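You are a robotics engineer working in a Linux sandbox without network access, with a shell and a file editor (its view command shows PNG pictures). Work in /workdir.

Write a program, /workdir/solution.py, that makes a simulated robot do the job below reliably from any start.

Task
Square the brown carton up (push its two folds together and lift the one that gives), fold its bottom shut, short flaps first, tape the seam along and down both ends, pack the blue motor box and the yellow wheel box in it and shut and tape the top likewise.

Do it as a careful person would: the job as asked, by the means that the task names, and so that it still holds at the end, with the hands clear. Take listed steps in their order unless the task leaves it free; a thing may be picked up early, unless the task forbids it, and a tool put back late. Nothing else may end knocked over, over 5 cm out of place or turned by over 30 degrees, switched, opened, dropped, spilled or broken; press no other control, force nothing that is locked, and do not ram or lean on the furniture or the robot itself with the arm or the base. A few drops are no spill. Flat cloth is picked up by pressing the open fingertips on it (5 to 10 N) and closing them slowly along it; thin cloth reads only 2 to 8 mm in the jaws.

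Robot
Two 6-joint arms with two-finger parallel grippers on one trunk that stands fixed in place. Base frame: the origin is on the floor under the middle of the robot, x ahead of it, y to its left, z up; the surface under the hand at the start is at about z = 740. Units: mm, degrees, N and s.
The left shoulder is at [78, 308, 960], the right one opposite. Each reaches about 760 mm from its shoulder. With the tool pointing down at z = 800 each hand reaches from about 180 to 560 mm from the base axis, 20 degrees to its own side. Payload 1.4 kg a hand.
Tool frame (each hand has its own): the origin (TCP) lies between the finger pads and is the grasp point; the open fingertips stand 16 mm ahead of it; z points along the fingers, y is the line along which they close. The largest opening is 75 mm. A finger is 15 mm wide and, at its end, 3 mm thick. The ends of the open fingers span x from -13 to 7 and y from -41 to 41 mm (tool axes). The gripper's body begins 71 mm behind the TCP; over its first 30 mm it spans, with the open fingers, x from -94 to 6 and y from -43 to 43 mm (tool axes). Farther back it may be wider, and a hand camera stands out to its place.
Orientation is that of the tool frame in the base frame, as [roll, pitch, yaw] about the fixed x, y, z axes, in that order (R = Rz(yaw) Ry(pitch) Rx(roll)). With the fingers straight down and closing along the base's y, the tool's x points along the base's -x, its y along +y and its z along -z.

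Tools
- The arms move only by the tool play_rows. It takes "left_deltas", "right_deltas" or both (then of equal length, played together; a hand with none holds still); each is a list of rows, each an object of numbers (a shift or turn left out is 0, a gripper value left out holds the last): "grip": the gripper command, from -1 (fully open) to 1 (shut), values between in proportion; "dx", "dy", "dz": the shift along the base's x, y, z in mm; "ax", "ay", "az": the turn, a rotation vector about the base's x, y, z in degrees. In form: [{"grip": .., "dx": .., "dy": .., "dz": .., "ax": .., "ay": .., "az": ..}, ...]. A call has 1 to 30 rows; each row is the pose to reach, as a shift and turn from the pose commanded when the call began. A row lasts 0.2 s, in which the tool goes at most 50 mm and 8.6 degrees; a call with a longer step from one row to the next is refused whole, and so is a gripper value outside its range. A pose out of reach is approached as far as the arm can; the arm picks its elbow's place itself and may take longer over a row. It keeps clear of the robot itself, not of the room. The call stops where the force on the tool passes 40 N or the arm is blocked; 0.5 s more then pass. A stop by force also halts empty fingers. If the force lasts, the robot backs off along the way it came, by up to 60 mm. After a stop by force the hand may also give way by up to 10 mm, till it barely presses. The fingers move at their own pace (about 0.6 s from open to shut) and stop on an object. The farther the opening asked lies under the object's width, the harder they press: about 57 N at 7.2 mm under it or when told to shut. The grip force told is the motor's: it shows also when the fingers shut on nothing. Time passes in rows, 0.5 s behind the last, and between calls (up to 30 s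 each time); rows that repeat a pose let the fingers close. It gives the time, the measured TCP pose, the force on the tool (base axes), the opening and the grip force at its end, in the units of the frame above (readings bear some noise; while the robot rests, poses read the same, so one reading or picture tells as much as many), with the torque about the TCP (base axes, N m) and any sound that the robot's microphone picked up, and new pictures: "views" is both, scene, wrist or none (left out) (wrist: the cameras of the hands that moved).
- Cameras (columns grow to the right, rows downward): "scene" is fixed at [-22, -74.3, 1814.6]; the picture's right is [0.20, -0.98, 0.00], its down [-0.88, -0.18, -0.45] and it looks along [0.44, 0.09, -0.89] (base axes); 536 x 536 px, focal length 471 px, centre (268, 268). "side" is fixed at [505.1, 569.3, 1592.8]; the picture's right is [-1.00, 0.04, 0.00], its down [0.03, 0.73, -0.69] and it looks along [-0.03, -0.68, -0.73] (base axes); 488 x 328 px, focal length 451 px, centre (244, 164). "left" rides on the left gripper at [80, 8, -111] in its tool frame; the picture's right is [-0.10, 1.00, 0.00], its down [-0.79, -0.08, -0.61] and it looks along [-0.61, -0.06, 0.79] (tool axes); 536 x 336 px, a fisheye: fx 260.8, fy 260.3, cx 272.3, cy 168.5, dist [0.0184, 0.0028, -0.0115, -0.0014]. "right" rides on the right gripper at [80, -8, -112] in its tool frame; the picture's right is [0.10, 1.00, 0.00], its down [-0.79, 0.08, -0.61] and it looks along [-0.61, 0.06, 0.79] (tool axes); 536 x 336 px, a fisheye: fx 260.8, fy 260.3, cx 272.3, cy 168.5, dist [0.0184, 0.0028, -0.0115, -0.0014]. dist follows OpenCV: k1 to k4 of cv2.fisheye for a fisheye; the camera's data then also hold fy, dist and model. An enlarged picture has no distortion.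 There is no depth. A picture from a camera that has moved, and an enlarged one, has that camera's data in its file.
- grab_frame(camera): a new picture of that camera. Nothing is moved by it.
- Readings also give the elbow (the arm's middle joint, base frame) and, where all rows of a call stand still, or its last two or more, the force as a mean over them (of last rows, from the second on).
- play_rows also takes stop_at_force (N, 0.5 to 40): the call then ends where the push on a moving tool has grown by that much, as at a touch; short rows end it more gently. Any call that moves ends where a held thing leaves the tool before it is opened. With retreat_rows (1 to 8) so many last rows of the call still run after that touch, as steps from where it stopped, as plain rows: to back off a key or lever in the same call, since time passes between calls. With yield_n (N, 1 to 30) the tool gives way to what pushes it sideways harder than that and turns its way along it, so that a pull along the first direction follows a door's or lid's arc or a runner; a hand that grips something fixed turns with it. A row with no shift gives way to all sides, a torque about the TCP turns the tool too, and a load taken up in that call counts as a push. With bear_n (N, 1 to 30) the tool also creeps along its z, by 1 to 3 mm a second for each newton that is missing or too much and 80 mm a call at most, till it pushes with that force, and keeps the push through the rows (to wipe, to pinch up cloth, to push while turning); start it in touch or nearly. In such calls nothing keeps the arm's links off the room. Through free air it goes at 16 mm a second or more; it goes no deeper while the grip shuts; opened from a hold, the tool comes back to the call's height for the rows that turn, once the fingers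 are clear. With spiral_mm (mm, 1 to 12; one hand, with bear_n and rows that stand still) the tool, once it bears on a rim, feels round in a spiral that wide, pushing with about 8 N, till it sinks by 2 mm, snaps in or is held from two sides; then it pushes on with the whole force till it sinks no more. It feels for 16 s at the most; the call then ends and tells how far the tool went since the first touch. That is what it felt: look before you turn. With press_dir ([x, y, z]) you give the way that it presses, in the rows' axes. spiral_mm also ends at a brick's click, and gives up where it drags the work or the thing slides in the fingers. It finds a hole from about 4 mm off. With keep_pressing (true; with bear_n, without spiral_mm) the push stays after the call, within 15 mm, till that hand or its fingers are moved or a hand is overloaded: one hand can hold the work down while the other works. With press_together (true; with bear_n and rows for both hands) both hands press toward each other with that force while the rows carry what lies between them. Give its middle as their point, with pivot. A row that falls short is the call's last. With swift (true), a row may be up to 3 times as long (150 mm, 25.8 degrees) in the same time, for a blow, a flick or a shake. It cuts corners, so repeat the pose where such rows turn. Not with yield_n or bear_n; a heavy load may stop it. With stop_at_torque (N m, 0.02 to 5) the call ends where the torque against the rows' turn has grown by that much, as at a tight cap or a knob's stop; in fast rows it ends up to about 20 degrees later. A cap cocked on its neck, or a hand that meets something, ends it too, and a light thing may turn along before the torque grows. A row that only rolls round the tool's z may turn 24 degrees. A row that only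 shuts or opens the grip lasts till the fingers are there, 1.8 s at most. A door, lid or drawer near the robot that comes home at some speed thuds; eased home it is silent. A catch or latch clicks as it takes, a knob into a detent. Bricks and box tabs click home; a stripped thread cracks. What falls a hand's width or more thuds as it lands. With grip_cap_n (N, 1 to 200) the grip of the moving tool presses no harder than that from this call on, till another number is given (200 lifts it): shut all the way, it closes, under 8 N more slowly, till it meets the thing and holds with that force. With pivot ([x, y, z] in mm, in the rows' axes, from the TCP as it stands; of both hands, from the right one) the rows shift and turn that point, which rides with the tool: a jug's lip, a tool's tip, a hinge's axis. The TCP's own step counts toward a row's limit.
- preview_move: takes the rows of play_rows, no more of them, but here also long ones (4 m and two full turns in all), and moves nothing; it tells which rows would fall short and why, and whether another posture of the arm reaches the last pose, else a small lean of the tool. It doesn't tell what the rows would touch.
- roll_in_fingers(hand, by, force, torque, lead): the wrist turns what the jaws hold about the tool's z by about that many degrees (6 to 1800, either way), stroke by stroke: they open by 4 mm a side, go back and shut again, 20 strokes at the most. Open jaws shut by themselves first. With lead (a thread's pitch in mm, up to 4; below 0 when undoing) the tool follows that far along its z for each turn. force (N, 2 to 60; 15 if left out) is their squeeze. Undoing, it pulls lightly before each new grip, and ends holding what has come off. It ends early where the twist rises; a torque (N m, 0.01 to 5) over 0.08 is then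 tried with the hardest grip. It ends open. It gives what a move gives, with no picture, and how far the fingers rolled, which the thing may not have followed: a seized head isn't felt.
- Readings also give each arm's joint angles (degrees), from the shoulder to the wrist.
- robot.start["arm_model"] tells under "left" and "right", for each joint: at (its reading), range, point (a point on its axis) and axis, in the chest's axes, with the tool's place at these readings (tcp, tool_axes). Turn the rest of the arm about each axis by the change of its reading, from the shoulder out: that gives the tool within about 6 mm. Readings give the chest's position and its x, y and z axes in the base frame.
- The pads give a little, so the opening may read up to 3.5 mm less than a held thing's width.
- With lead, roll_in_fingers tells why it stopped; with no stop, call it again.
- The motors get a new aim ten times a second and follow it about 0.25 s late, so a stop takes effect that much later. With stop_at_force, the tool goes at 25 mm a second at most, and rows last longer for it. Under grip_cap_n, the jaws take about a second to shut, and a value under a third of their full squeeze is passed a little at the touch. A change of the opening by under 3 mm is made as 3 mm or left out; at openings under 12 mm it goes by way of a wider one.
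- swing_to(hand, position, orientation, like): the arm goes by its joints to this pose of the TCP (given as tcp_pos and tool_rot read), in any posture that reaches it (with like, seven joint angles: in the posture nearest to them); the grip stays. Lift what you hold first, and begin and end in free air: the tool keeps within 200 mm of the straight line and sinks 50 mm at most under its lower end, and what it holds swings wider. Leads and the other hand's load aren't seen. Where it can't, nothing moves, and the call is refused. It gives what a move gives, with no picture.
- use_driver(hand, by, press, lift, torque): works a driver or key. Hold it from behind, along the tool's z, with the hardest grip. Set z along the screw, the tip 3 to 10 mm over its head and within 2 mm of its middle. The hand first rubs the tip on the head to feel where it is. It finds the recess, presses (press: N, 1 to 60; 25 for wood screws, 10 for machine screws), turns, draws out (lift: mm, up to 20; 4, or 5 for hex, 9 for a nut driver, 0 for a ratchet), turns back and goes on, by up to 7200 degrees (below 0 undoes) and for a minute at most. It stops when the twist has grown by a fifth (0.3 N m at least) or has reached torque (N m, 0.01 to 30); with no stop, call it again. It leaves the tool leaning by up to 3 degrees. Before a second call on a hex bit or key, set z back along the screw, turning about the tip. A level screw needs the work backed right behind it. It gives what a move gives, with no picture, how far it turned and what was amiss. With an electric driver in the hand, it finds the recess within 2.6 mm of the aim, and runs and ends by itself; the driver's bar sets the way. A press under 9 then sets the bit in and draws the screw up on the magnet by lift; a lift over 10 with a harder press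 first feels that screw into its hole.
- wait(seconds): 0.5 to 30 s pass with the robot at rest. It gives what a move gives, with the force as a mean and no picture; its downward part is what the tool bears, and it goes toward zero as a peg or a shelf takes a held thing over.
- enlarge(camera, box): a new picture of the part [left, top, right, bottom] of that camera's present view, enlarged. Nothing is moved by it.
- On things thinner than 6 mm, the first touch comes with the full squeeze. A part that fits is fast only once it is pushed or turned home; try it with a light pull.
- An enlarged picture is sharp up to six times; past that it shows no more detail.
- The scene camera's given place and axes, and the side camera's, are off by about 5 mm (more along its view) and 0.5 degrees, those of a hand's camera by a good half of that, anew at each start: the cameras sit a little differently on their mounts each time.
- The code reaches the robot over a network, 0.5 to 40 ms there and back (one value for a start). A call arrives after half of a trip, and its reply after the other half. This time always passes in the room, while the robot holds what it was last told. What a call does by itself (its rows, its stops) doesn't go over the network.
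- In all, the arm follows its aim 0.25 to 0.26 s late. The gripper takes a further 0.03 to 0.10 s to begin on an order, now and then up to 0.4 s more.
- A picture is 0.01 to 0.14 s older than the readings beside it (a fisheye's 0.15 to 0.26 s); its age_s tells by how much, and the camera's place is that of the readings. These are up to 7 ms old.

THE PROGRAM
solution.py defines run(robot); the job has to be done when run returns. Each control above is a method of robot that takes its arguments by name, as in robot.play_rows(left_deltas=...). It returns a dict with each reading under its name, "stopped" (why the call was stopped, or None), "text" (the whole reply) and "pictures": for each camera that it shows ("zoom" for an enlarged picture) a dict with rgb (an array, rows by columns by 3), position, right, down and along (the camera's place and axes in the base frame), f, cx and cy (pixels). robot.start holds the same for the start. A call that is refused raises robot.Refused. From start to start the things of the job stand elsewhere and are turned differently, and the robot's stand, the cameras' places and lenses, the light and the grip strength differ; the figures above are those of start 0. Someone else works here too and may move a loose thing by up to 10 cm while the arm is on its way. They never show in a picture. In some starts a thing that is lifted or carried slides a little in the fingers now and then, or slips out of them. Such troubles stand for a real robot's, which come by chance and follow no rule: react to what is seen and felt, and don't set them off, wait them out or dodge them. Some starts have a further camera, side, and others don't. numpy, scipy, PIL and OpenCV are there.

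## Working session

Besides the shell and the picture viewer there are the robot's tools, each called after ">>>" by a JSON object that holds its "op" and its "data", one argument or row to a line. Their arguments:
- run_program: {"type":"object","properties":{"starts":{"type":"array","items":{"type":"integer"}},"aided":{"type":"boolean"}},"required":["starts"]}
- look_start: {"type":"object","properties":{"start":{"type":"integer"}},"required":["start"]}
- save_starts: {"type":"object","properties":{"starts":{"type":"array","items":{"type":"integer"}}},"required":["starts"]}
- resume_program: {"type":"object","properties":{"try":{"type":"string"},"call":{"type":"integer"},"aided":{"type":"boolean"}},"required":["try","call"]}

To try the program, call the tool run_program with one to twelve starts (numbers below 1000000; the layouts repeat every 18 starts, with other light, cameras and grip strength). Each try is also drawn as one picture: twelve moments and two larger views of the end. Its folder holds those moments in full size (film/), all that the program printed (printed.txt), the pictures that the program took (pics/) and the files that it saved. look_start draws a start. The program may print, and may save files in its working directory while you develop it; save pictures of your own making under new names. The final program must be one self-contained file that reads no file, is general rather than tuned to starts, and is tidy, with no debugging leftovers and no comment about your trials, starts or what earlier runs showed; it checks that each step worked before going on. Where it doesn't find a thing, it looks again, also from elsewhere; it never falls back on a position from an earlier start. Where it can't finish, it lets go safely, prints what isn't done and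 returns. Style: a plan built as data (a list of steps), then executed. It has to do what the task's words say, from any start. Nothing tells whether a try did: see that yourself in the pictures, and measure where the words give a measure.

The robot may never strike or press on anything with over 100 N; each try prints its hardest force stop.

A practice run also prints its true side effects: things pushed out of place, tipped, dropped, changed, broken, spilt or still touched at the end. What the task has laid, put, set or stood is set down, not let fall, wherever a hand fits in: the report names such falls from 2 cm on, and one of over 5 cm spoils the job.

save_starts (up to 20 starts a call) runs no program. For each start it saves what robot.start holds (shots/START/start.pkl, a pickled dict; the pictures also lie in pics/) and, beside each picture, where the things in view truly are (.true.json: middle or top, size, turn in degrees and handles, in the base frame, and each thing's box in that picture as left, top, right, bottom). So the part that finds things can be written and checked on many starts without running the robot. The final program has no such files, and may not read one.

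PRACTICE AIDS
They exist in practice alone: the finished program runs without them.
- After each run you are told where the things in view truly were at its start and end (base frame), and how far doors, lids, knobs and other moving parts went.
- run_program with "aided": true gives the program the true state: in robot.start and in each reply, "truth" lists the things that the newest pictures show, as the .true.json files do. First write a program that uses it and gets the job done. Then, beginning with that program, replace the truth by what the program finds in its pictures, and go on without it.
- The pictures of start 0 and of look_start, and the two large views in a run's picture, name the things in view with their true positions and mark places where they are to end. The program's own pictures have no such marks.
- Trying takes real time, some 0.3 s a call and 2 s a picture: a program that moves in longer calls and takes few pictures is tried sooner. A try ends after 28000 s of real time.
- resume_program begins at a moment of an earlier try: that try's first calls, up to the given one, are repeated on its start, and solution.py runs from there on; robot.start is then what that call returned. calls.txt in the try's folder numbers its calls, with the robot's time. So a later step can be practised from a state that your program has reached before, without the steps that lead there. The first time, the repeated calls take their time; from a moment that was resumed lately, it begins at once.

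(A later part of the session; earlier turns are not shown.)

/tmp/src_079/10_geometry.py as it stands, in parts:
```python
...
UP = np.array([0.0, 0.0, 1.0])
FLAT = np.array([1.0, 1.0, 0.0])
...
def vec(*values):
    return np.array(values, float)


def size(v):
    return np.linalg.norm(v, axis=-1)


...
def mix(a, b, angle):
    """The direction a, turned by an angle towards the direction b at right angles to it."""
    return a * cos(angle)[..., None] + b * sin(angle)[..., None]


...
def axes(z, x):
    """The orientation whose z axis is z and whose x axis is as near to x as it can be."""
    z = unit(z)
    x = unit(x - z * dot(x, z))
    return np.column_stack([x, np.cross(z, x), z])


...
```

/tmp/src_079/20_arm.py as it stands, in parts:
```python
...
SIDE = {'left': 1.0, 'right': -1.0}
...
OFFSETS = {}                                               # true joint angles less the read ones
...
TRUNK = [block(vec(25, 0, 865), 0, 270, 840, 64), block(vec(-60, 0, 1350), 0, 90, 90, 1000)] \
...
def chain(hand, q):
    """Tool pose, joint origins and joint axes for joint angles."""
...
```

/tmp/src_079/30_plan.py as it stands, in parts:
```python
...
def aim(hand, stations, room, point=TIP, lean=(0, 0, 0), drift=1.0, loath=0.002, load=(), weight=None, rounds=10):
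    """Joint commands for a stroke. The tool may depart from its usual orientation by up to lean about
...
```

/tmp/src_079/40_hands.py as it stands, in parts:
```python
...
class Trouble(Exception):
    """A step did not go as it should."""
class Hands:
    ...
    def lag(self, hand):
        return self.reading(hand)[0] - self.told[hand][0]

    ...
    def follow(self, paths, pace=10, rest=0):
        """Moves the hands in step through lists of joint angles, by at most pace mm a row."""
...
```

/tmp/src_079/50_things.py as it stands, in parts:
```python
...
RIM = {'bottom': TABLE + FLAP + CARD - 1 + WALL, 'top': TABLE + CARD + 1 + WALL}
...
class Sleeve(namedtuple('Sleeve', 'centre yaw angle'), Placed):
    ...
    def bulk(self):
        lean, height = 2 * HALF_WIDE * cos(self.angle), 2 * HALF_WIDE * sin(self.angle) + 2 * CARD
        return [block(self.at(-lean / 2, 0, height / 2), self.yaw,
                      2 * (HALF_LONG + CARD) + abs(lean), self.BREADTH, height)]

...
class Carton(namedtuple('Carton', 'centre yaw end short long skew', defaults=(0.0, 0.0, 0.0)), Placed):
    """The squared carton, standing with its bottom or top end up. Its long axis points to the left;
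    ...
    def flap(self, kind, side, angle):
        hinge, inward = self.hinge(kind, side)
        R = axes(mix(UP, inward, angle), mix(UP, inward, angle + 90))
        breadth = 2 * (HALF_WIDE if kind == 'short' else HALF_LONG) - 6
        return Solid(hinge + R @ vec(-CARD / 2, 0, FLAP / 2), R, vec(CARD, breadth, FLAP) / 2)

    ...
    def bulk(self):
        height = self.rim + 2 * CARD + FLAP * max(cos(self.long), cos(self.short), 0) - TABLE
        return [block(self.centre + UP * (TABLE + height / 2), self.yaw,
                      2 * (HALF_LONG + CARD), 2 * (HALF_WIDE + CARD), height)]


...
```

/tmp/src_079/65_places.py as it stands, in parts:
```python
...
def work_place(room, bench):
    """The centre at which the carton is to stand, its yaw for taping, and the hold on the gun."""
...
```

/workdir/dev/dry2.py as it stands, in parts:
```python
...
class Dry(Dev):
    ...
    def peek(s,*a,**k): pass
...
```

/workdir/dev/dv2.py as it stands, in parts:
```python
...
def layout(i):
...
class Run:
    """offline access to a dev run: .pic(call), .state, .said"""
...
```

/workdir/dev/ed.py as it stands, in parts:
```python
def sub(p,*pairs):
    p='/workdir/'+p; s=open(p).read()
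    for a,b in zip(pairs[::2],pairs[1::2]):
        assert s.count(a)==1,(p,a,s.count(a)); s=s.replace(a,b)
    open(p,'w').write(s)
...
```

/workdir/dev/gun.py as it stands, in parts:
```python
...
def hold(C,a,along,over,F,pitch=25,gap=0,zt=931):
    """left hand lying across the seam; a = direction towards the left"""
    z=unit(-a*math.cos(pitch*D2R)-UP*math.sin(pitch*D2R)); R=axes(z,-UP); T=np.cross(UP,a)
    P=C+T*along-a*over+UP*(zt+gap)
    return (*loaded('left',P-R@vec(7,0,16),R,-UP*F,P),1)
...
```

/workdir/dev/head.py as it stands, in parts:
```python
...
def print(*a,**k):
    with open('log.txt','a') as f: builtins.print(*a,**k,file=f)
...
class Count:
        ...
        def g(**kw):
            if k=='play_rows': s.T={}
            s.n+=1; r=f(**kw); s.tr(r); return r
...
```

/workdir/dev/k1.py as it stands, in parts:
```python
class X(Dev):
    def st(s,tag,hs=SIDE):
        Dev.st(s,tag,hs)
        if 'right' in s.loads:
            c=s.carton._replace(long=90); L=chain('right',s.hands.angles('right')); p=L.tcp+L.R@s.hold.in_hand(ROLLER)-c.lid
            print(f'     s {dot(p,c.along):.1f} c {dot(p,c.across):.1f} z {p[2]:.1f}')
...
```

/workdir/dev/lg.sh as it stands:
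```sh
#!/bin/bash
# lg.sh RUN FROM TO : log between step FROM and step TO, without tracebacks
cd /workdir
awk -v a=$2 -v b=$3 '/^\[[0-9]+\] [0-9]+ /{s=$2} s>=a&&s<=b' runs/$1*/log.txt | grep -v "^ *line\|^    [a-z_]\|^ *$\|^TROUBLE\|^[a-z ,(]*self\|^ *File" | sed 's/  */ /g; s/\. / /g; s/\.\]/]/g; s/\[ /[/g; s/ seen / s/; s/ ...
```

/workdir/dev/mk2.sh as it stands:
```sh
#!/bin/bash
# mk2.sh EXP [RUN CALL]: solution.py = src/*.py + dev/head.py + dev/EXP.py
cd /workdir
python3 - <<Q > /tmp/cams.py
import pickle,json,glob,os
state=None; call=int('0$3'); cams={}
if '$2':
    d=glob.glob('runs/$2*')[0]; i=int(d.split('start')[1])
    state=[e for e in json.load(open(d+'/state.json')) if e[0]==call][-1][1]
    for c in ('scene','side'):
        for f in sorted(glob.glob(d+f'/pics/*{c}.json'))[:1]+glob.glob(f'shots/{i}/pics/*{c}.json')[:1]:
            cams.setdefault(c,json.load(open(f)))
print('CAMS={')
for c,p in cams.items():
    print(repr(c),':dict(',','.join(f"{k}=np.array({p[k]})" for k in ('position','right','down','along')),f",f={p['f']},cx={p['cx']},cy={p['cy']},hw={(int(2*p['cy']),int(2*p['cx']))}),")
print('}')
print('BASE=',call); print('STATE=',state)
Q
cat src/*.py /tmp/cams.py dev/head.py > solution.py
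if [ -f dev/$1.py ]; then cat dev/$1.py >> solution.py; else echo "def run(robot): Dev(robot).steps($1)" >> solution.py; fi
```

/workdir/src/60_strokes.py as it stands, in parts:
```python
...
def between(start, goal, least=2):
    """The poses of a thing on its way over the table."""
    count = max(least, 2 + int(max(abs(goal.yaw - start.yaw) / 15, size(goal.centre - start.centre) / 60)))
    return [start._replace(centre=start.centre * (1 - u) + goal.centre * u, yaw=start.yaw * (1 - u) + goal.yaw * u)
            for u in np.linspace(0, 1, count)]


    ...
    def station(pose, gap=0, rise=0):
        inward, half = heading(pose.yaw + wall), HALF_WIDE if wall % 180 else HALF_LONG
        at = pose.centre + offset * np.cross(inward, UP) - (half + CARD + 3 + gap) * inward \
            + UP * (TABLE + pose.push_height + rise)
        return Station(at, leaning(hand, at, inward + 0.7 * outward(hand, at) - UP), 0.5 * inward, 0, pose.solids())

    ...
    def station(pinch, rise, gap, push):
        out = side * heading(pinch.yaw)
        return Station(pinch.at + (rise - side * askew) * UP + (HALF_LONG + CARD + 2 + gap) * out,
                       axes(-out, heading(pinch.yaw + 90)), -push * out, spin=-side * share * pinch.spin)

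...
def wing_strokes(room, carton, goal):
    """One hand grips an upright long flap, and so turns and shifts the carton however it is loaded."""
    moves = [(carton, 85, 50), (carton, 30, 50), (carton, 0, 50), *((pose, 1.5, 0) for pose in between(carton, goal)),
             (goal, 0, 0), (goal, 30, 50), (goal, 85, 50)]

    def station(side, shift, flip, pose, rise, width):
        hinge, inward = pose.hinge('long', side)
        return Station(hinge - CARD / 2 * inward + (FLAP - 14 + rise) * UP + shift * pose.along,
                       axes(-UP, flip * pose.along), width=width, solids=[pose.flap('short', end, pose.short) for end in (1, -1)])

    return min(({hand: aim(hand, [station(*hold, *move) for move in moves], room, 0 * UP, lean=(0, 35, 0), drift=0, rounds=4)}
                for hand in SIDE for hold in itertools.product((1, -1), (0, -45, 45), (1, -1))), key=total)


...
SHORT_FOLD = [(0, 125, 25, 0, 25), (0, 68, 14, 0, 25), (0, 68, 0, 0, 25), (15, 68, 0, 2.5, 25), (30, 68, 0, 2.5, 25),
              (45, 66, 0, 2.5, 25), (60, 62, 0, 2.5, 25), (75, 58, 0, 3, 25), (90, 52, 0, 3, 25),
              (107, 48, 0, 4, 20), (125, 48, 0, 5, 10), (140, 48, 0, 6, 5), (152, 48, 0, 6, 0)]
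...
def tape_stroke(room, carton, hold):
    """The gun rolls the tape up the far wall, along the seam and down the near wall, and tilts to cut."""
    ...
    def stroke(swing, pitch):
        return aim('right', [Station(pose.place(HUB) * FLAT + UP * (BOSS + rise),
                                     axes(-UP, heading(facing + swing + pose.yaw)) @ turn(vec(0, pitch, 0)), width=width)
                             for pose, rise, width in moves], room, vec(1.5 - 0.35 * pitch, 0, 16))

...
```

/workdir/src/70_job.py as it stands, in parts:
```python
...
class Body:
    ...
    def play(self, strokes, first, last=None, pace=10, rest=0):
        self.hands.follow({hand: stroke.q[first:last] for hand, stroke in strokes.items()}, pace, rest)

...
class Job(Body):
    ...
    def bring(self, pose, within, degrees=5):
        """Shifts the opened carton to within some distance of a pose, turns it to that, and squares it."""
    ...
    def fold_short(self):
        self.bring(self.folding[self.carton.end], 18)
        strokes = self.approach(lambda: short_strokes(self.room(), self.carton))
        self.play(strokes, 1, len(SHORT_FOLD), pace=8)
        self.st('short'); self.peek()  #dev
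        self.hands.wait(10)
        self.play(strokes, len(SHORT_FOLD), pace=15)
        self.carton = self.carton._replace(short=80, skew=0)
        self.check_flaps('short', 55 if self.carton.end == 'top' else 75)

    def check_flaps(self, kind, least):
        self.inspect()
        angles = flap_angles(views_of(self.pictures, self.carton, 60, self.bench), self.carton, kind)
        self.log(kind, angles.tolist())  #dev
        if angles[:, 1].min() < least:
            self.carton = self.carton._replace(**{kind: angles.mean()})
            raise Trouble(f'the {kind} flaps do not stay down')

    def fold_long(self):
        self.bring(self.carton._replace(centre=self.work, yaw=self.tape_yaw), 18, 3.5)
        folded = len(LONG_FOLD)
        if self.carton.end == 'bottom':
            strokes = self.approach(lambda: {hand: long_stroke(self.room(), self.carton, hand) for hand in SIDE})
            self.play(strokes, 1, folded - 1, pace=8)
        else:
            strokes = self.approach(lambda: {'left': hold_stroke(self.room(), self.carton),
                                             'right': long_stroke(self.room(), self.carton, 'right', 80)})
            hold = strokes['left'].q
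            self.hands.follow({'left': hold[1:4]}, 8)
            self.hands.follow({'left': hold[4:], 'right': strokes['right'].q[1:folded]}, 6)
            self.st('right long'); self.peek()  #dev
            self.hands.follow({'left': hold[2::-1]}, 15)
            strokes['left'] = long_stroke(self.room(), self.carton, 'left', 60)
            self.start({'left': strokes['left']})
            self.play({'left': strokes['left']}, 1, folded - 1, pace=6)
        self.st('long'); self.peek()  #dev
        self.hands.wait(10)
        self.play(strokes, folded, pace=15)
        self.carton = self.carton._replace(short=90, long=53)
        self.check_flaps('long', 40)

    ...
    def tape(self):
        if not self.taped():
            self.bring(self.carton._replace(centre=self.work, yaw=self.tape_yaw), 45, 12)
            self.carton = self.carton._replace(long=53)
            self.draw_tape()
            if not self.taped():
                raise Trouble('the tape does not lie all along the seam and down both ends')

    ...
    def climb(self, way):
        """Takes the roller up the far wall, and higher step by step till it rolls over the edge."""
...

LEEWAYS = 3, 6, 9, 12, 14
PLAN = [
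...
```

```bash
cd /workdir && bash dev/lg.sh 079_start80 8 8 230; grep -n -A7 "Could not fold the long bottom" runs/079_start80/log.txt | grep "line\|self\.\|hands\." | cut -c1-140 | head -8; bash dev/lg.sh 079_start79 13 13 150;  bash dev/lg.sh 079_start88 12 12 150
```

```text
[271] 8 fold the long bottom flaps t=551
 couple_strokes
 [291] carton [466 -86] 140 ['bottom', 80, 0, 0] s0.98 h0.93 ERR [6 2] -1.2 w 91/91 T 0/-/0/- t90
 wing_strokes
 [311] carton [465 -90] 138 ['bottom', 80, 0, 0] s0.97 h0.93 ERR [7 1] -0.8 w 90/90 T 0/-/1/- t90
 wing_strokes
 STOP None ["right hand out of reach, approached as far as the arm can: row 1 (row 1: the arm can't take that pose from this posture; short by 0.0 mm and 3.0 degrees)"]
Could not fold the long bottom flaps: a pose was out of reach.
 [324] now |l p[272 295 1020] e[2 0 -0] F[0 -0 0] w0 |r p[446 -165 1019] e[0 0 0] F[-1 -1 0] w50 
 x4 [468 -94] 139 w 87/87 T 0/0/0/1 t90
 [337] carton [466 -87] 138 ['bottom', 80, 0, 0] s0.98 h0.93 ERR [4 1] -1.6 w 87/87 T 0/-/0/- t90
 wing_strokes
 STOP None ["right hand out of reach, approached as far as the arm can: row 1 (row 1: the arm can't take that pose from this posture; short by 0.0 mm and 3.0 degrees)"]
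Could not fold the long bottom flaps: a pose was out of reach.
 [351] now |l p[270 296 1020] e[-0 1 -0] F[0 0 -0] w14 |r p[444 -166 1019] e[0 0 0] F[-1 -1 0] w50 
 x5 [466 -94] 138 w 87/87 T 0/0/0/1 t90
 [364] carton [463 -89] 138 ['bottom', 80, 0, 0] s0.97 h0.93 ERR [3 -0] -1.2 w 87/87 T 0/-/0/- t90
 wing_strokes
 [384] carton [465 -83] 137 ['bottom', 80, 0, 0] s0.97 h0.92 ERR [4 -1] -1.4 w 87/87 T 0/-/0/- t90
 [392] still [465 -75] 135 ['bottom', 80, 0, 0] s0.88 h0.94 ERR [4 7] -3.6 <<<
 [397] long |l p[485 -51 937] e[6 -8 18] F[-1 2 7] w0 |r p[439 -109 940] e[14 9 17] F[-2 -1 8] w0 
 [405] carton [461 -84] 137 ['bottom', 90, 53, 0] s0.95 h0.93 ERR [3 2] -1.4 w 87/87 T 0/-/1/- t90
 long [[60, 95], [65, 95]]
88-  line 2324, in bring
89-    self.act(strokes, 7)
91-  line 1897, in act
92-    self.hands.jaws(strokes, width, grip_cap_n=25)
94-  line 467, in jaws
107-  line 2324, in bring
108-    self.act(strokes, 7)
110-  line 1897, in act
[464] 13 fold the short top flaps t=929
 flap_strokes
 [486] carton [466 -52] 83 ['top', 0, 0, 0] s0.98 h0.90 ERR [1 -0] -1.1 w 91/91 T 0/0/0/0 t90
 margins {'l': (12, 3), 'r': (2, 27)}
 [500] short |l p[454 5 838] e[1 -12 5] F[-5 0 1] w39 |r p[437 -128 814] e[4 14 4] F[0 5 0] w40 
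 [508] carton [466 -52] 83 ['top', 80, 0, 0] s0.98 h0.90 ERR [1 -0] -0.5 w 91/91 T 67/91/0/0 t90
 short [[60, 95], [45, 50]]
Could not fold the short top flaps: the short flaps do not stay down.
 [508] now |l p[289 291 1043] e[1 0 0] F[1 -1 -1] w39 |r p[267 -361 1035] e[0 -1 0] F[2 -2 1] w40 
 x4 [469 -49] 84 w 91/91 T 67/91/0/0 t90
 [518] carton [466 -52] 83 ['top', 62, 0, 0] s0.98 h0.91 ERR [1 0] -0.5 w 91/91 T 67/91/0/0 t90
 margins {'l': (12, 3), 'r': (2, 27)}
 [532] short |l p[452 7 837] e[0 -9 4] F[-4 -1 1] w41 |r p[437 -132 814] e[3 10 3] F[-4 1 2] w40 
 [540] carton [466 -53] 84 ['top', 80, 0, 0] s0.98 h0.90 ERR [2 -1] -0.1 w 91/91 T 68/94/0/0 t90
 short [[60, 95], [45, 55]]
[481] 12 pack the yellow wheel box t=993
 [485] yellow wheel box [26 -575] 83 s0.95 h0.95 ERR [1 -5] 0.3
Could not pack the yellow wheel box: the yellow wheel box is not between the fingers.
 [488] now |l p[292 275 1047] e[1 -1 0] F[1 0 -0] w0 |r p[25 -575 770] e[-0 -0 0] F[-0 2 0] w0 
 x4 [474 -114] 76 w 90/- T 1/-/-/1 t90
 [499] carton [480 -108] 77 ['top', 0, 0, 0] s0.98 h0.90 ERR [5 4] -0.2 w 90/90 T 1/0/0/1 t90
 [503] yellow wheel box [59 -647] 85 s0.97 h0.93 ERR [2 -6] 0.5
 [506] yellow wheel box [58 -646] 85 s0.95 h0.94 ERR [2 -5] 0.4
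 [509] lifted |r p[58 -645 843] e[-1 1 -2] F[0 -0 -3] w49 
 pack yellow wheel box ('right', 0, -8, 0, 0, 0)
 [512] down |r p[470 -90 777] e[-0 1 1] F[0 -0 1] w49 
 [516] in yellow wheel box [474 -83] 76 s0.54 h0.95 ERR [4 11] -0.9 <<<
 [521] carton [481 -107] 76 ['top', 0, 0, 0] s0.98 h0.89 ERR [6 5] -0.5 w 90/90 T 1/0/0/1 t90
```

```bash
cd /workdir && sed -n 316,325p runs/079_start80/calls.txt | cut -c1-200; cat > /tmp/m3.py <<'E'
exec(open('/workdir/dev/dv2.py').read())
R=Run('079_start80'); S=[s for n,s in R.states if n==271][-1]; bench=S['bench']; room=TRUNK+bench.bulk()+S['gun'].bulk()+[b for x in S['boxes'].values() for b in x.bulk()]
print(OFFSETS,RIM)
c=Carton(vec(465,-90,0),138,'bottom',80,0); g=c._replace(centre=S['work'],yaw=S['tape_yaw'])
(h,s),=wing_strokes(room,c,g).items(); print(h,s.margin,s.cost)
for q,w in zip(s.q,s.widths): L=chain(h,q); print(q-OFFSETS[h],L.tcp,L.R[:,2],w)
E
python /tmp/m3.py; sed -n 1,10p src/20_arm.py | cut -c1-170; grep -n "def joints" -A24 src/20_arm.py | cut -c1-170
```

```text
316 636.7 s grab_frame
317 637.9 s wait
318 637.9 s grab_frame
319 638.0 s grab_frame
320 638.0 s grab_frame
321 641.5 s play_rows
322 645.5 s play_rows
323 647.4 s play_rows
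324 649.5 s play_rows
325 649.5 s enlarge
{'left': array([-0.7,  0.9, -0. ,  3.6,  3.4,  1.4]), 'right': array([ 0.8,  0.3, -0. ,  0.4, -0.4,  0.6])} {'bottom': 923.0, 'top': 839.0}
right 4.843226503587169 12.5299641054527
[  35.    15.2   76.    79.6  124.5 -105.5] [ 440.2 -184.8 1084. ] [ 0.4 -0.4 -0.8] 50
[  35.    14.    90.3   66.7  124.5 -105.5] [ 440.2 -184.8 1029. ] [ 0.4 -0.4 -0.8] 50
[  35.    14.4   96.5   60.   124.5 -105.5] [ 440.2 -184.8  999. ] [ 0.4 -0.4 -0.8] 50
[  35.    14.4   96.2   60.3  124.5 -105.5] [ 440.2 -184.8 1000.5] [ 0.4 -0.4 -0.8] 0
[  37.9   18.8   90.4   63.5  124.8 -102.2] [ 443.7 -158.9 1000.5] [ 0.4 -0.4 -0.8] 0
[  37.9   18.8   90.7   63.2  124.8 -102.2] [ 443.7 -158.9  999. ] [ 0.4 -0.4 -0.8] 0
[  37.9   18.5   84.3   69.9  124.8 -102.2] [ 443.7 -158.9 1029. ] [ 0.4 -0.4 -0.8] 50
[  37.9   20.2   69.3   83.2  124.8 -102.2] [ 443.7 -158.9 1084. ] [ 0.4 -0.4 -0.8] 50
# ---------------------------------------------------------------------------------------- arm model

SIDE = {'left': 1.0, 'right': -1.0}
OTHER = {'left': 'right', 'right': 'left'}
MOUNT = {hand: vec(60, 300 * side, 960) for hand, side in SIDE.items()}
LOWEST, HIGHEST = vec(-148, -88, 22, -88, 2, -118), vec(173, 118, 175, 88, 178, 118)
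OFFSETS = {}                                               # true joint angles less the read ones
SHOULDER, UPPER_ARM, FOREARM, CRANK, WRIST = 20.0, 264.0, 252.2, 13.76, 74.0
TOOL = vec(44.5, 0, 166.1)
STIFFNESS = vec(245, 240, 135, 17, 15, 10) * 1000 * D2R    # N mm for each degree
51:def joints(hand, tcp, R):
52-    """Joint angles for a tool pose, and how much farther the arm could stretch."""
53-    side = SIDE[hand]
54-    hub = tcp - R @ TOOL - MOUNT[hand]
55-    out = unit(hub * FLAT)
56-    x, z = R[..., 0], R[..., 2]
57-    pitch = atan2(dot(z, out), z[..., 2]) % 360
58-    ahead = dot(hub, out) - SHOULDER - WRIST * sin(pitch)
59-    above = hub[..., 2] - WRIST * cos(pitch)
60-    span = np.hypot(ahead, above)
61-    bend = np.arccos(np.clip((span ** 2 - UPPER_ARM ** 2 - FOREARM ** 2) / (2 * UPPER_ARM * FOREARM), -1, 1)) / D2R
62-    lift = atan2(ahead, above) - atan2(FOREARM * sin(bend), UPPER_ARM + FOREARM * cos(bend))
63-    swing = np.arcsin(np.clip(dot(z, np.cross(UP, out)), -1, 1)) / D2R
64-    under = mix(UP, out, pitch + 90)
65-    roll = atan2(dot(np.cross(under, x), z), dot(under, x))
66-    q = np.stack([-side * bearing(hub), lift, bend + CRANK, pitch - lift - bend - CRANK,
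67-                  90 + side * swing, -side * roll], -1)
68-    return q, UPPER_ARM + FOREARM - span
69-
70-
71-def give(links, at, force):
72-    """How far the soft joints must be told beyond their angles to push with a force at a point."""
73-    return dot(np.cross(links.axes, at[..., None, :] - links.origins), force[..., None, :]) / STIFFNESS
74-
75-
```

```bash
cd /workdir && for r in runs/07[89]_start*; do echo $(basename $r) $(grep -B1 "   short \[\[\|   long \[\[" $r/log.txt | grep -v "^--" | sed 's/.*B \([-0-9\/]*\) T \([-0-9\/]*\).*/\1 \2/' | paste - - | sed 's/  */ /g' | awk '{ if (NR<=2) $2=""; print }' | tr '\n' '|') ; done | cut -c1-330; grep -n "def flap_angles" -A22 src/55_sight.py
```

```text
078_start69 89/-/-/- short [[60, 95], [55, 95]]|-/-/-/- long [[60, 60], [65, 95]]|-/-/-/- 90/-/90/90 long [[90, 95], [85, 95]]|
079_start72 85/90/0/-1 short [[10, 95], [45, 95]]|87/89/53/53 long [[65, 95], [85, 95]]|90/90/90/90 0/0/0/- long [[90, 95], [90, 95]]|-/89/-/90 66/90/0/1 short [[65, 95], [35, 95]]|-/-/-/90 87/90/53/52 long [[60, 60], [60, 65]]|-/-/-/90 90/90/90/90 long [[85, 95], [85, 95]]|
079_start74 91/92/0/1 short [[40, 95], [45, 95]]|91/92/53/53 long [[65, 95], [60, 95]]|91/92/90/90 0/-/0/- long [[90, 95], [90, 95]]|-/-/-/- 68/91/-/0 short [[60, 95], [50, 95]]|89/-/-/- 88/91/52/53 long [[55, 55], [55, 95]]|89/-/-/- 90/91/90/90 long [[90, 95], [85, 95]]|
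079_start76 95/93/-1/-1 short [[70, 95], [55, 95]]|95/93/53/53 long [[60, 75], [85, 95]]|
079_start78 85/92/0/-1 short [[5, 95], [40, 95]]|87/92/53/52 long [[65, 95], [85, 95]]|90/92/90/90 0/0/1/- long [[90, 95], [90, 95]]|-/89/-/90 67/90/0/0 short [[60, 95], [55, 95]]|-/-/-/90 87/90/52/52 long [[55, 55], [55, 60]]|-/-/-/90 90/90/90/90 long [[95, 95], [90, 95]]|
079_start79 94/90/0/-1 short [[60, 95], [45, 95]]|94/90/53/53 long [[75, 95], [85, 95]]|94/90/90/90 1/-/0/2 long [[90, 95], [90, 95]]|89/89/-/- 67/91/0/0 short [[60, 95], [45, 50]]|89/89/-/- 68/94/0/0 short [[60, 95], [45, 55]]|89/-/-/90 88/94/53/53 long [[60, 60], [55, 65]]|89/-/-/90 89/94/90/90 long [[85, 95], [90, 95]]|
079_start80 92/91/0/0 short [[45, 95], [45, 95]]|91/90/53/53 long [[60, 95], [65, 95]]|91/90/90/90 0/-/0/- long [[90, 95], [90, 95]]|-/-/-/- 65/91/-/0 short [[60, 95], [50, 95]]|89/-/-/- 88/-/52/53 long [[60, 75], [85, 95]]|89/-/-/- 90/-/90/90 long [[90, 95], [90, 95]]|
079_start81 90/91/0/0 short [[65, 95], [50, 95]]|90/91/53/53 long [[70, 95], [85, 95]]|90/91/90/90 1/-/0/0 long [[90, 95], [90, 95]]|89/-/-/- 67/91/0/0 short [[60, 95], [50, 55]]|89/-/-/- 88/-/52/53 long [[60, 95], [60, 95]]|89/-/-/- 90/-/90/90 long [[85, 95], [90, 95]]|
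079_start82 96/97/0/-1 short [[20, 95], [45, 95]]|88/96/53/53 long [[75, 95], [85, 95]]|90/96/90/90 0/0/0/0 long [[90, 95], [90, 95]]|89/92/-/90 65/91/0/0 short [[60, 95], [55, 95]]|89/-/-/90 88/91/50/53 long [[55, 55], [55, 65]]|89/-/-/90 90/91/90/90 long [[90, 95], [90, 95]]|
079_start83 89/95/0/-1 short [[30, 95], [60, 95]]|89/95/53/53 long [[65, 95], [85, 95]]|90/95/90/90 -1/-/-/- long [[90, 95], [90, 95]]|
079_start84 99/99/0/-1 short [[5, 95], [45, 95]]|89/94/53/53 long [[65, 95], [85, 95]]|90/94/90/90 0/-/1/0 long [[90, 95], [90, 95]]|89/90/-/- 66/94/0/0 short [[35, 95], [50, 95]]|89/-/-/90 88/94/50/53 long [[60, 85], [55, 60]]|89/-/-/90 89/94/90/90 long [[90, 95], [90, 95]]|
079_start86 95/96/0/-1 short [[5, 95], [50, 95]]|89/96/53/53 long [[55, 95], [85, 95]]|
079_start88 84/89/0/0 short [[5, 95], [45, 95]]|87/89/53/53 long [[65, 95], [85, 95]]|90/90/90/90 1/0/1/- long [[90, 95], [90, 95]]|-/89/-/90 65/89/0/1 short [[60, 95], [55, 95]]|-/-/-/90 87/89/53/52 long [[60, 60], [55, 60]]|-/-/-/90 90/90/90/90 long [[90, 95], [90, 95]]|
201:def flap_angles(views, carton, kind):
202-    """For each of two flaps, the angles at which it fits the carton's outline about as well as at the best one."""
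203-    angles, ranges = np.arange(0, 96, 5), []
204-    for side in (1, -1):
205-        others = [corners(solid) for key, solid in carton.flaps().items() if key != (kind, side)] + [carton.body()]
206-        scores = np.array([sum(view.under(others + [corners(carton.flap(kind, side, angle))]) @ (1, -1, 0, 0) for view in views)
207-                           for angle in angles])
208-        ranges.append(angles[scores > scores.max() - 40][[0, -1]])
209-    return np.array(ranges)
210-
211-
212-def tape_contrast(pictures, carton, spots, normal):
213-    """For spots on the carton's middle line, on the face with a normal: how much more orange it is there
214-    than on either side."""
215-    contrast = np.zeros(len(spots))
216-    for picture in pictures:
217-        layers = picture.sample(spots[:, None] + np.arange(-70, 71, 2)[:, None] * carton.across)
218-        facing = dot(unit(picture.camera['position'] - spots), normal) > 0.4 - 0.2 * normal[2]
219-        clear = facing[:, None] & (layers[..., 3] > 0.9) & (evidence(layers, 'print') > 0.5)
220-        orange = np.where(clear, layers[..., :2] @ (0.43, -0.9), np.nan)
221-        for k in range(27, 44):
222-            sides = np.maximum(orange[:, k - 24:k - 16].mean(1), orange[:, k + 17:k + 25].mean(1))
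223-            contrast = np.fmax(contrast, orange[:, k - 7:k + 8].mean(1) - sides)
```

```bash
cd /workdir && cat > /tmp/m4.py <<'E'
exec(open('/workdir/dev/dv2.py').read())
out=[]
cases=[(r,[s for n,s in Run(r).states if s.get('work') is not None][0]['bench']) for r in ('079_start76','079_start79','079_start81','079_start83','079_start86')]+[(i,layout(i)[0]) for i in (3,4,13,17)]
for i,bench in cases:
    room=TRUNK+bench.bulk(); w,yaw,hold=work_place(room,bench)
    print(i,w[:2],round(yaw),hold.place,[[round(tape_stroke(room,Carton(w+d,yaw+y,end,90,90),hold).margin) for d,y in ((0,0),(vec(-15,0,0),0),(vec(0,15,0),0),(0,3),(0,-3))] for end in RIM])
E
python /tmp/m4.py > /tmp/m4a.txt &
sleep 3; python - <<'E'
exec(open('dev/ed.py').read())
sub('src/60_strokes.py',"""                       axes(-UP, flip * pose.along), width=width, solids=[pose.flap('short', end, pose.short) for end in (1, -1)])

    return min(({hand: aim(hand, [station(*hold, *move) for move in moves], room, 0 * UP, lean=(0, 35, 0), drift=0, rounds=4)}""",
"""                       axes(mix(-UP, -flip * pose.along, 7), flip * pose.along), width=width,
                       solids=[pose.flap('short', end, pose.short) for end in (1, -1)])

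    return min(({hand: aim(hand, [station(*hold, *move) for move in moves], room, 0 * UP, lean=(0, 28, 0), drift=0, rounds=4)}""")
sub('src/65_places.py',"""        return cost + 3 * tape_stroke(room, bottom, hold).cost + sum(stroke.cost for stroke in steady) \\
""","""        astray = Carton(spots[k] - vec(12, 0, 0), yaw + 2, 'bottom')
        return cost + 3 * tape_stroke(room, astray, hold).cost + sum(stroke.cost for stroke in steady) \\
""")
sub('src/70_job.py',"""        self.play(strokes, 1, len(SHORT_FOLD), pace=8)
""","""        self.play(strokes, 1, 6, pace=8)
        self.st('half')  #dev
        if max(size(self.hands.lag(hand) * FLAT) for hand in SIDE) > 35:
            raise Trouble('the short flaps are stuck')
        self.play(strokes, 6, len(SHORT_FOLD), pace=8)
""","self.check_flaps('short', 55 if self.carton.end == 'top' else 75)","self.check_flaps('short', 45)",
"""    def fold_long(self):
        self.bring(self.carton._replace(centre=self.work, yaw=self.tape_yaw), 18, 3.5)
""","""    def line_up(self, within, degrees):
        \"\"\"Brings the carton to where it is taped, and closer to that if the gun's stroke would be too tight.\"\"\"
        pose = self.carton._replace(centre=self.work, yaw=self.tape_yaw)
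        self.bring(pose, within, degrees)
        if tape_stroke(self.room(self.gun), self.carton, self.hold).margin < 2 - self.leeway:
            self.bring(pose, 7, 2)

    def fold_long(self):
        self.line_up(18, 3.5)
""","""            self.bring(self.carton._replace(centre=self.work, yaw=self.tape_yaw), 45, 12)
""","""            self.line_up(45, 12)
""","LEEWAYS = 3, 6, 9, 12, 14","LEEWAYS = 3, 6, 6, 9, 9, 12, 14")
E
python /tmp/m4.py > /tmp/m4b.txt; wait; paste -d'\n' /tmp/m4a.txt /tmp/m4b.txt; python /tmp/m3.py | head -5
```

```text
079_start76 [ 348. -196.] 120 -60 [[8, 2, 8, 4, 8], [0, 0, 0, 0, 0]]
079_start76 [ 348. -196.] 120 -60 [[8, 2, 8, 4, 8], [0, 0, 0, 0, 0]]
079_start79 [468. -52.] 139 -38 [[38, 38, 40, 35, 38], [15, 4, 15, 9, 22]]
079_start79 [468. -52.] 139 -38 [[38, 38, 40, 35, 38], [15, 4, 15, 9, 22]]
079_start81 [456. -28.] 144 -38 [[36, 36, 38, 31, 39], [1, -1, 1, 1, 3]]
079_start81 [456. -28.] 144 -38 [[36, 36, 38, 31, 39], [1, -1, 1, 1, 3]]
079_start83 [456. -16.] 145 -38 [[35, 37, 35, 28, 39], [1, -1, 1, 1, 2]]
079_start83 [456. -16.] 145 -38 [[35, 37, 35, 28, 39], [1, -1, 1, 1, 2]]
079_start86 [468. -52.] 139 -38 [[38, 38, 40, 35, 38], [15, 4, 15, 9, 22]]
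079_start86 [468. -52.] 139 -38 [[38, 38, 40, 35, 38], [15, 4, 15, 9, 22]]
3 [ 396. -124.] 132 -60 [[18, 4, 18, 10, 17], [0, 0, 0, 0, 0]]
3 [ 396. -112.] 129 -60 [[17, 14, 17, 18, 15], [0, 0, 0, 0, 0]]
4 [ 348. -196.] 120 -60 [[8, 2, 8, 4, 8], [0, 0, 0, 0, 0]]
4 [ 348. -196.] 120 -60 [[8, 2, 8, 4, 8], [0, 0, 0, 0, 0]]
13 [420. -28.] 142 -60 [[16, 4, 16, 12, 22], [0, 0, 0, 0, 0]]
13 [420. -88.] 137 -60 [[24, 14, 24, 20, 22], [0, 0, 0, 0, 0]]
17 [432. -16.] 144 -60 [[23, 11, 23, 19, 27], [0, 0, 0, 0, 0]]
17 [432. -52.] 141 -60 [[27, 16, 27, 23, 26], [0, 0, 0, 0, 0]]
{'left': array([-0.7,  0.9, -0. ,  3.6,  3.4,  1.4]), 'right': array([ 0.8,  0.3, -0. ,  0.4, -0.4,  0.6])} {'bottom': 923.0, 'top': 839.0}
right -4.526673150256534 86.93418645150848
[ 23.9  23.4  52.9  87.5 122.2  61.6] [ 440.2 -184.8 1084. ] [ 0.4 -0.4 -0.8] 50
[ 23.9  18.2  73.5  72.1 122.2  61.6] [ 440.2 -184.8 1029. ] [ 0.4 -0.4 -0.8] 50
[ 23.9  17.2  81.8  64.9 122.2  61.6] [ 440.2 -184.8  999. ] [ 0.4 -0.4 -0.8] 50
```

```bash
cd /workdir && python - <<'E'
exec(open('dev/ed.py').read())
sub('src/60_strokes.py',"""    moves = [(carton, 85, 50), (carton, 30, 50), (carton, 0, 50), *((pose, 1.5, 0) for pose in between(carton, goal)),
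             (goal, 0, 0), (goal, 30, 50), (goal, 85, 50)]""","""    moves = [(carton, 60, 50), (carton, 30, 50), (carton, 0, 50), *((pose, 1.5, 0) for pose in between(carton, goal)),
             (goal, 0, 0), (goal, 30, 50), (goal, 60, 50)]""")
sub('src/65_places.py',"vec(12, 0, 0), yaw + 2","vec(6, 0, 0), yaw + 1")
sub('/tmp/m4.py',"for i,bench in cases:\n","for i,bench in cases:\n    Run(i) if isinstance(i,str) else OFFSETS.update({h:np.zeros(6) for h in SIDE})\n") if False else None
s=open('/tmp/m4.py').read().replace("for i,bench in cases:\n","for i,bench in cases:\n    Run(i) if isinstance(i,str) else OFFSETS.update({h:np.zeros(6) for h in SIDE})\n"); open('/tmp/m4.py','w').write(s)
E
python /tmp/m4.py; python /tmp/m3.py | head -3
cat > /tmp/m5.py <<'E'
exec(open('/workdir/dev/dv2.py').read())
for d in sorted(glob.glob('/workdir/runs/079_start*')):
    R=Run(d)
    for step in (8,14):
        S=[s for n,s in R.states if s['step']==step]
        if not S: continue
        S=S[0]; room=TRUNK+S['bench'].bulk()+S['gun'].bulk()+[b for x in S['boxes'].values() for b in x.bulk()]
        c=S['carton']; g=c._replace(centre=S['work'],yaw=S['tape_yaw'])
        (h,s),=wing_strokes(room,c,g).items(); (h2,s2),=wing_strokes(room,g._replace(centre=g.centre+vec(-15,10,0)),g).items()
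        print(d[-2:],c.end,h,round(s.margin),'tilt',round(np.degrees(np.arccos(-chain(h,s.q[2]).R[2,2]))),'| trim',h2,round(s2.margin),end='   ')
    print()
E
python /tmp/m5.py
```

```text
079_start76 [ 336. -220.] 118 -60 [[6, -1, 6, 0, 6], [0, -1, 0, 0, 0]]
079_start79 [468. -52.] 139 -38 [[36, 36, 38, 33, 39], [15, 4, 15, 9, 22]]
079_start81 [456. -28.] 144 -38 [[37, 37, 38, 31, 39], [1, -1, 1, 1, 3]]
079_start83 [456. -16.] 145 -38 [[35, 38, 35, 28, 40], [1, -1, 1, 1, 2]]
079_start86 [468. -52.] 139 -38 [[38, 38, 40, 35, 38], [15, 4, 15, 9, 22]]
3 [ 396. -112.] 129 -60 [[16, 14, 16, 18, 15], [0, 0, 0, 0, 0]]
4 [ 348. -220.] 119 -60 [[8, 7, 8, 8, 8], [0, 0, 0, 0, 0]]
13 [420. -88.] 137 -60 [[23, 14, 23, 20, 22], [0, 0, 0, 0, 0]]
17 [432. -28.] 143 -60 [[25, 12, 25, 20, 27], [0, 0, 0, 0, 0]]
{'left': array([-0.7,  0.9, -0. ,  3.6,  3.4,  1.4]), 'right': array([ 0.8,  0.3, -0. ,  0.4, -0.4,  0.6])} {'bottom': 923.0, 'top': 839.0}
right 3.9581692134069697 13.047430173211664
[ 23.9  20.4  63.5  80.  122.2  61.6] [ 440.2 -184.8 1059. ] [ 0.4 -0.4 -0.8] 50
72 bottom left -13 tilt 35 | trim right 10   72 top left 12 tilt 34 | trim right 12   
74 bottom left 1 tilt 35 | trim left 7   74 top left 11 tilt 27 | trim right 12   
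76 bottom left 8 tilt 35 | trim left 8   
78 bottom right -23 tilt 0 | trim right 6   78 top right 1 tilt 10 | trim right 12   
79 bottom left 1 tilt 35 | trim left 10   79 top left 12 tilt 24 | trim right 12   
80 bottom left 6 tilt 35 | trim left 7   80 top left 12 tilt 25 | trim right 12   
81 bottom left 8 tilt 35 | trim left 16   81 top left 12 tilt 20 | trim right 12   
82 bottom left 11 tilt 33 | trim left 17   82 top left 13 tilt 18 | trim right 12   
83 bottom left 12 tilt 30 | trim left 17   
84 bottom left 12 tilt 33 | trim left 16   84 top left 12 tilt 20 | trim right 12   
86 bottom left 12 tilt 32 | trim left 16   
88 bottom left -15 tilt 35 | trim right 9   88 top left 12 tilt 34 | trim right 12   
```

```bash
cd /workdir && python - <<'E'
exec(open('dev/ed.py').read())
sub('src/65_places.py',"""        astray = Carton(spots[k] - vec(6, 0, 0), yaw + 1, 'bottom')
        return cost + 3 * tape_stroke(room, astray, hold).cost""","""        return cost + 3 * tape_stroke(room, bottom, hold).cost""")
E
cat dev/dryall.sh; sed -n 1,200p dev/dry2.py | cut -c1-200 | head -70
```

```text
#!/bin/bash
cd /workdir; bash dev/mk2.sh 17
python3 dev/dry2.py "${1:-[0,1,2,3,4,5,6,7,8]}" > /tmp/d1.txt 2>&1 &
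python3 dev/dry2.py "${2:-[9,10,11,12,13,14,15,16,17]}" > /tmp/d2.txt 2>&1; wait
cat /tmp/d1.txt /tmp/d2.txt | sed 's/ motor box//; s/ wheel box//; s/  */ /g' | tr '\n' ';' | sed 's/=== /\n/g' | cut -c1-900
import sys,pickle,os,time
exec(open('/workdir/dev/dv2.py').read())
src=open('/workdir/solution.py').read(); os.chdir('/tmp'); exec(src); import builtins; print=builtins.print
class Mock:
    def __init__(s,i):
        s.start=pickle.load(open(f'/workdir/shots/{i}/start.pkl','rb')); s.st={k:v for k,v in s.start.items() if k!='pictures'}
    def play_rows(s,**kw):
        n=0
        for h in SIDE:
            if h+'_deltas' in kw:
                r=kw[h+'_deltas'][-1]; n=len(kw[h+'_deltas'])
                s.st[h+'_tcp_pos']=np.array(s.st[h+'_tcp_pos'])+[r[k] for k in('dx','dy','dz')]
                s.st[h+'_tool_rot']=Rotation.from_matrix(turn([r[k] for k in('ax','ay','az')])@Rotation.from_euler('xyz',s.st[h+'_tool_rot'],degrees=True).as_matrix()).as_euler('xyz',degrees=True)
                if 'grip' in r: s.st[h+'_width']={25:50,200:23}.get(kw.get('grip_cap_n'),37.5*(1-r['grip']))
        s.st['t']+=0.2*n+0.5
        return {**s.st,'stopped':None,'text':''}
    def wait(s,seconds): s.st['t']+=seconds; return {**s.st,'stopped':None,'text':''}
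class Dry(Dev):
    def find_table(s):
        s.L=layout(I); s.bench=s.L[0]; s.hands.follow({h:REST[h] for h in SIDE},35)
    def calibrate(s): s.pictures=[None]
    def look(s,*n): return [None]*len(n)
    def find(s,name,th,p): return {'carton':s.L[1],'tape gun':s.L[2],**s.L[3]}[name]
    def spot(s,name,th,h): return th
    def inspect(s,*o): s.withdraw(); return s.carton
    def break_open(s,st,h): Job.break_open(s,st,h); return st['right']
    def sink(s,h,d): return 36 if d==36 else 18
    def peek(s,*a,**k): pass
    def st(s,*a,**k): pass
    def said(s,*a,**k): pass
    def log(s,*a):
        if VERB or a[0] in('route','W','hop','pack','fetch','shove_strokes','carry_strokes','flap_strokes','wing_strokes','couple_strokes','beside margin','packer') or a[0]=='margins' and min(m for m,
Eyes.look=lambda s,*n:[None]*len(n)
find_board=lambda p:(layout(I)[0].board,1); find_bench=lambda p,b:layout(I)[0]
locate=lambda p,th,**k:Match(th,1000,1,1); views_of=lambda *a,**k:[]; flap_angles=lambda *a:np.zeros((2,2))+90; tape_seen=lambda *a:np.ones(12,bool)
print0=print
_lag=Hands.lag; Hands.lag=lambda s,h:vec(-11*cos(DRY.carton.yaw),-11*sin(DRY.carton.yaw),4.5) if sys._getframe(1).f_code.co_name=='break_open' else vec(0,0,4.5)
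VERB=len(sys.argv)>2
for I in eval(sys.argv[1] if len(sys.argv)>1 else '[9]'):
    print('=== start',I); t=time.time(); DRY=Dry(Mock(I))
    for k,(title,f,*a) in enumerate(PLAN):
        if VERB: print(k,title,round(DRY.hands.read['t']))
        try: getattr(DRY,f.__name__)(*a)
        except Trouble as e: print('  TROUBLE',k,title,e,traceback.format_exc().split('\n')[-8:-2:2] if VERB else ''); break
    print('dry %.0f s, robot %.0f s'%(time.time()-t,DRY.hands.read['t']))
```

```bash
cd /workdir && python - <<'E'
s=open('dev/dry2.py').read()
s=s.replace("    def peek(s,*a,**k): pass\n","    def peek(s,*a,**k): pass\n    def climb(s,way): s.hands.follow({'right':way})\n"); open('dev/dry2.py','w').write(s)
E
timeout 570 bash dev/dryall.sh '[4,13,14]' '[3,17,11]'
```

```text
start 4; 2 packer [18, 40]; 2 W [ 348. -196.] 120 -60 O [333. 44.] 92 left [332. -68.] F [0. 0.] [0. 0.]; 3 hop yellow ('left', 180, 0, 0, 0, 0) [300. 325.] 6; 6 margins {'l': (9, 41), 'r': (-2, 93)}; 7 margins {'l': (1, 52), 'r': (2, 27)}; 8 couple_strokes; 9 beside margin 21; 10 couple_strokes; 10 margins {'l': (9, 37), 'r': (2, 92)}; 11 pack blue ('left', 180, 0, -14, 0, 0); 11 margins {'l': (-1, 65)}; 12 pack yellow ('left', 180, 0, 0, 0, 0); 13 flap_strokes; 13 margins {'l': (11, 5), 'r': (1, 29)}; 14 wing_strokes; 15 beside margin 24; 15 margins {'r': (0, 32)};dry 128 s, robot 910 s;
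start 13; 2 packer [25, 222]; 2 W [420. -28.] 142 -60 O [390. 77.] 95 left [396. -12.] F [0. 0.] [0. 0.]; 3 hop yellow ('left', 180, -18, 0, 0, 0) [475. 375.] 10; 7 margins {'l': (2, 26), 'r': (2, 28)}; 8 wing_strokes; 9 beside margin 20; 10 couple_strokes; 11 pack blue ('left', 0, 0, -14, 0, 0); 11 margins {'l': (-3, 85)}; 12 pack yellow ('left', 180, 0, 0, 0, 0); 13 flap_strokes; 13 margins {'l': (13, 3), 'r': (2, 27)}; 14 wing_strokes; 15 beside margin 24; 15 margins {'r': (0, 22)};dry 104 s, robot 827 s;
start 14; 2 packer [212, 32]; 2 W [468. -64.] 138 -38 O [423. 71.] 95 right [452. -64.] F [0. 0.] [0. 0.]; 3 hop blue ('right', 180, -9, 0, 0, 0) [ -50. -700.] -105; 3 hop yellow ('left', 0, -27, 0, 0, 0) [375. 25.] 226; 3 hop yellow ('right', 0, -18, 0, 0, 0) [ 200. -675.] 110; 6 margins {'l': (1, 120), 'r': (-1, 53)}; 7 margins {'l': (1, 40), 'r': (2, 26)}; 8 wing_strokes; 9 beside margin 13; 10 couple_strokes; 11 pack blue ('right', 180, -8, 0, 0, 0); 12 pack yellow ('right', 0, -8, 14, 0, 0); 12 margins {'r': (1, 87)}; 13 margins {'l': (13, 3), 'r': (2, 27)}; 14 wing_strokes; 15 beside margin 24;dry 152 s, robot 911 s;
start 3; 2 packer [21, 53]; 2 W [ 396. -112.] 129 -60 O [351. 98.] 102 left [364. -40.] F [0. 0.] [0. 0.]; 7 margins {'l': (2, 36), 'r': (2, 27)}; 8 wing_strokes; 9 beside margin 12; 10 couple_strokes; 11 pack blue ('left', 0, 0, -14, 0, 0); 11 margins {'l': (-1, 65)}; 12 pack yellow ('left', 180, 0, 0, 0, 0); 13 flap_strokes; 13 margins {'l': (13, 3), 'r': (2, 27)}; 14 wing_strokes; 15 beside margin 21; 15 margins {'r': (0, 24)};dry 103 s, robot 830 s;
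start 17; 2 packer [30, 49]; 2 W [432. -16.] 144 -60 O [357. 74.] 99 left [408. 0.] F [0. 0.] [0. 0.]; 3 hop blue ('left', 0, 0, 0, 0, 0) [450. 375.] 191; 3 hop yellow ('left', 180, -27, 0, 14, 0) [425. 500.] 29; 7 margins {'l': (2, 26), 'r': (2, 27)}; 8 wing_strokes; 9 beside margin 21; 10 couple_strokes; 11 pack blue ('left', 0, -8, -14, 0, 0); 11 margins {'l': (1, 141)}; 12 pack yellow ('left', 180, 0, 0, 0, 0); 13 flap_strokes; 13 margins {'l': (12, 3), 'r': (2, 27)}; 14 wing_strokes; 15 beside margin 24; 15 margins {'r': (0, 22)};dry 108 s, robot 848 s;
start 11; 2 packer [204, 32]; 2 W [444. -16.] 145 -38 O [489. 149.] 97 right [428. -32.] F [0. 0.] [0. 0.]; 3 hop yellow ('right', 180, -27, 0, 0, 0) [ 225. -600.] -61; 3 hop blue ('right', 0, -27, 0, 0, 0) [ 150. -725.] 102; 6 margins {'l': (-4, 128), 'r': (2, 31)}; TROUBLE 6 stand it with its bottom up the hands cannot reach there ;dry 84 s, robot 170 s;
```

```bash
cd /workdir && rm -rf /tmp/src_084 && cp -r src /tmp/src_084 && cat dev/final.sh && bash dev/final.sh && wc -l solution.py && python -m pyflakes solution.py 2>&1 | head; grep -n "self.log\|self.st(\|self.peek\|self.said\|#dev\|open(\|troubled" solution.py | head; sed -n 1,75p solution.py
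```

```text
#!/bin/bash
cd /workdir; cat src/*.py | grep -v '#dev$' > solution.py; python3 -m py_compile solution.py && wc -l solution.py
2549 solution.py
2549 solution.py
python3.13: No module named pyflakes
2201:            lift = strokes['right'] if self.carton.angle > 5 else self.break_open(strokes, height)
2211:    def break_open(self, strokes, height):
import contextlib
import itertools
import math
from collections import namedtuple

import cv2
import numpy as np
from scipy.optimize import least_squares
from scipy.spatial.transform import Rotation

# ----------------------------------------------------------------------------------------- geometry
# Lengths are in mm, angles in degrees and forces in N, all in the base frame.

D2R = math.pi / 180
UP = np.array([0.0, 0.0, 1.0])
FLAT = np.array([1.0, 1.0, 0.0])
TABLE = 740.0


def vec(*values):
    return np.array(values, float)


def size(v):
    return np.linalg.norm(v, axis=-1)


def unit(v):
    v = np.asarray(v, float)
    return v / (size(v)[..., None] + 1e-12)


def dot(a, b):
    return np.sum(a * b, -1)


def sin(angle):
    return np.sin(np.multiply(angle, D2R))


def cos(angle):
    return np.cos(np.multiply(angle, D2R))


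def atan2(y, x):
    return np.arctan2(y, x) / D2R


def wrap(angle, period=360):
    return (angle + period / 2) % period - period / 2


def mix(a, b, angle):
    """The direction a, turned by an angle towards the direction b at right angles to it."""
    return a * cos(angle)[..., None] + b * sin(angle)[..., None]


def heading(angle):
    return mix(vec(1, 0, 0), vec(0, 1, 0), angle)


def bearing(v):
    return atan2(v[..., 1], v[..., 0])


def turn(rotvec):
    rotvec = np.asarray(rotvec, float)
    return Rotation.from_rotvec(rotvec.reshape(-1, 3) * D2R).as_matrix().reshape(rotvec.shape + (3,))


def turn_between(start, end):
    return Rotation.from_matrix(end @ start.T).as_rotvec() / D2R


def axes(z, x):
```

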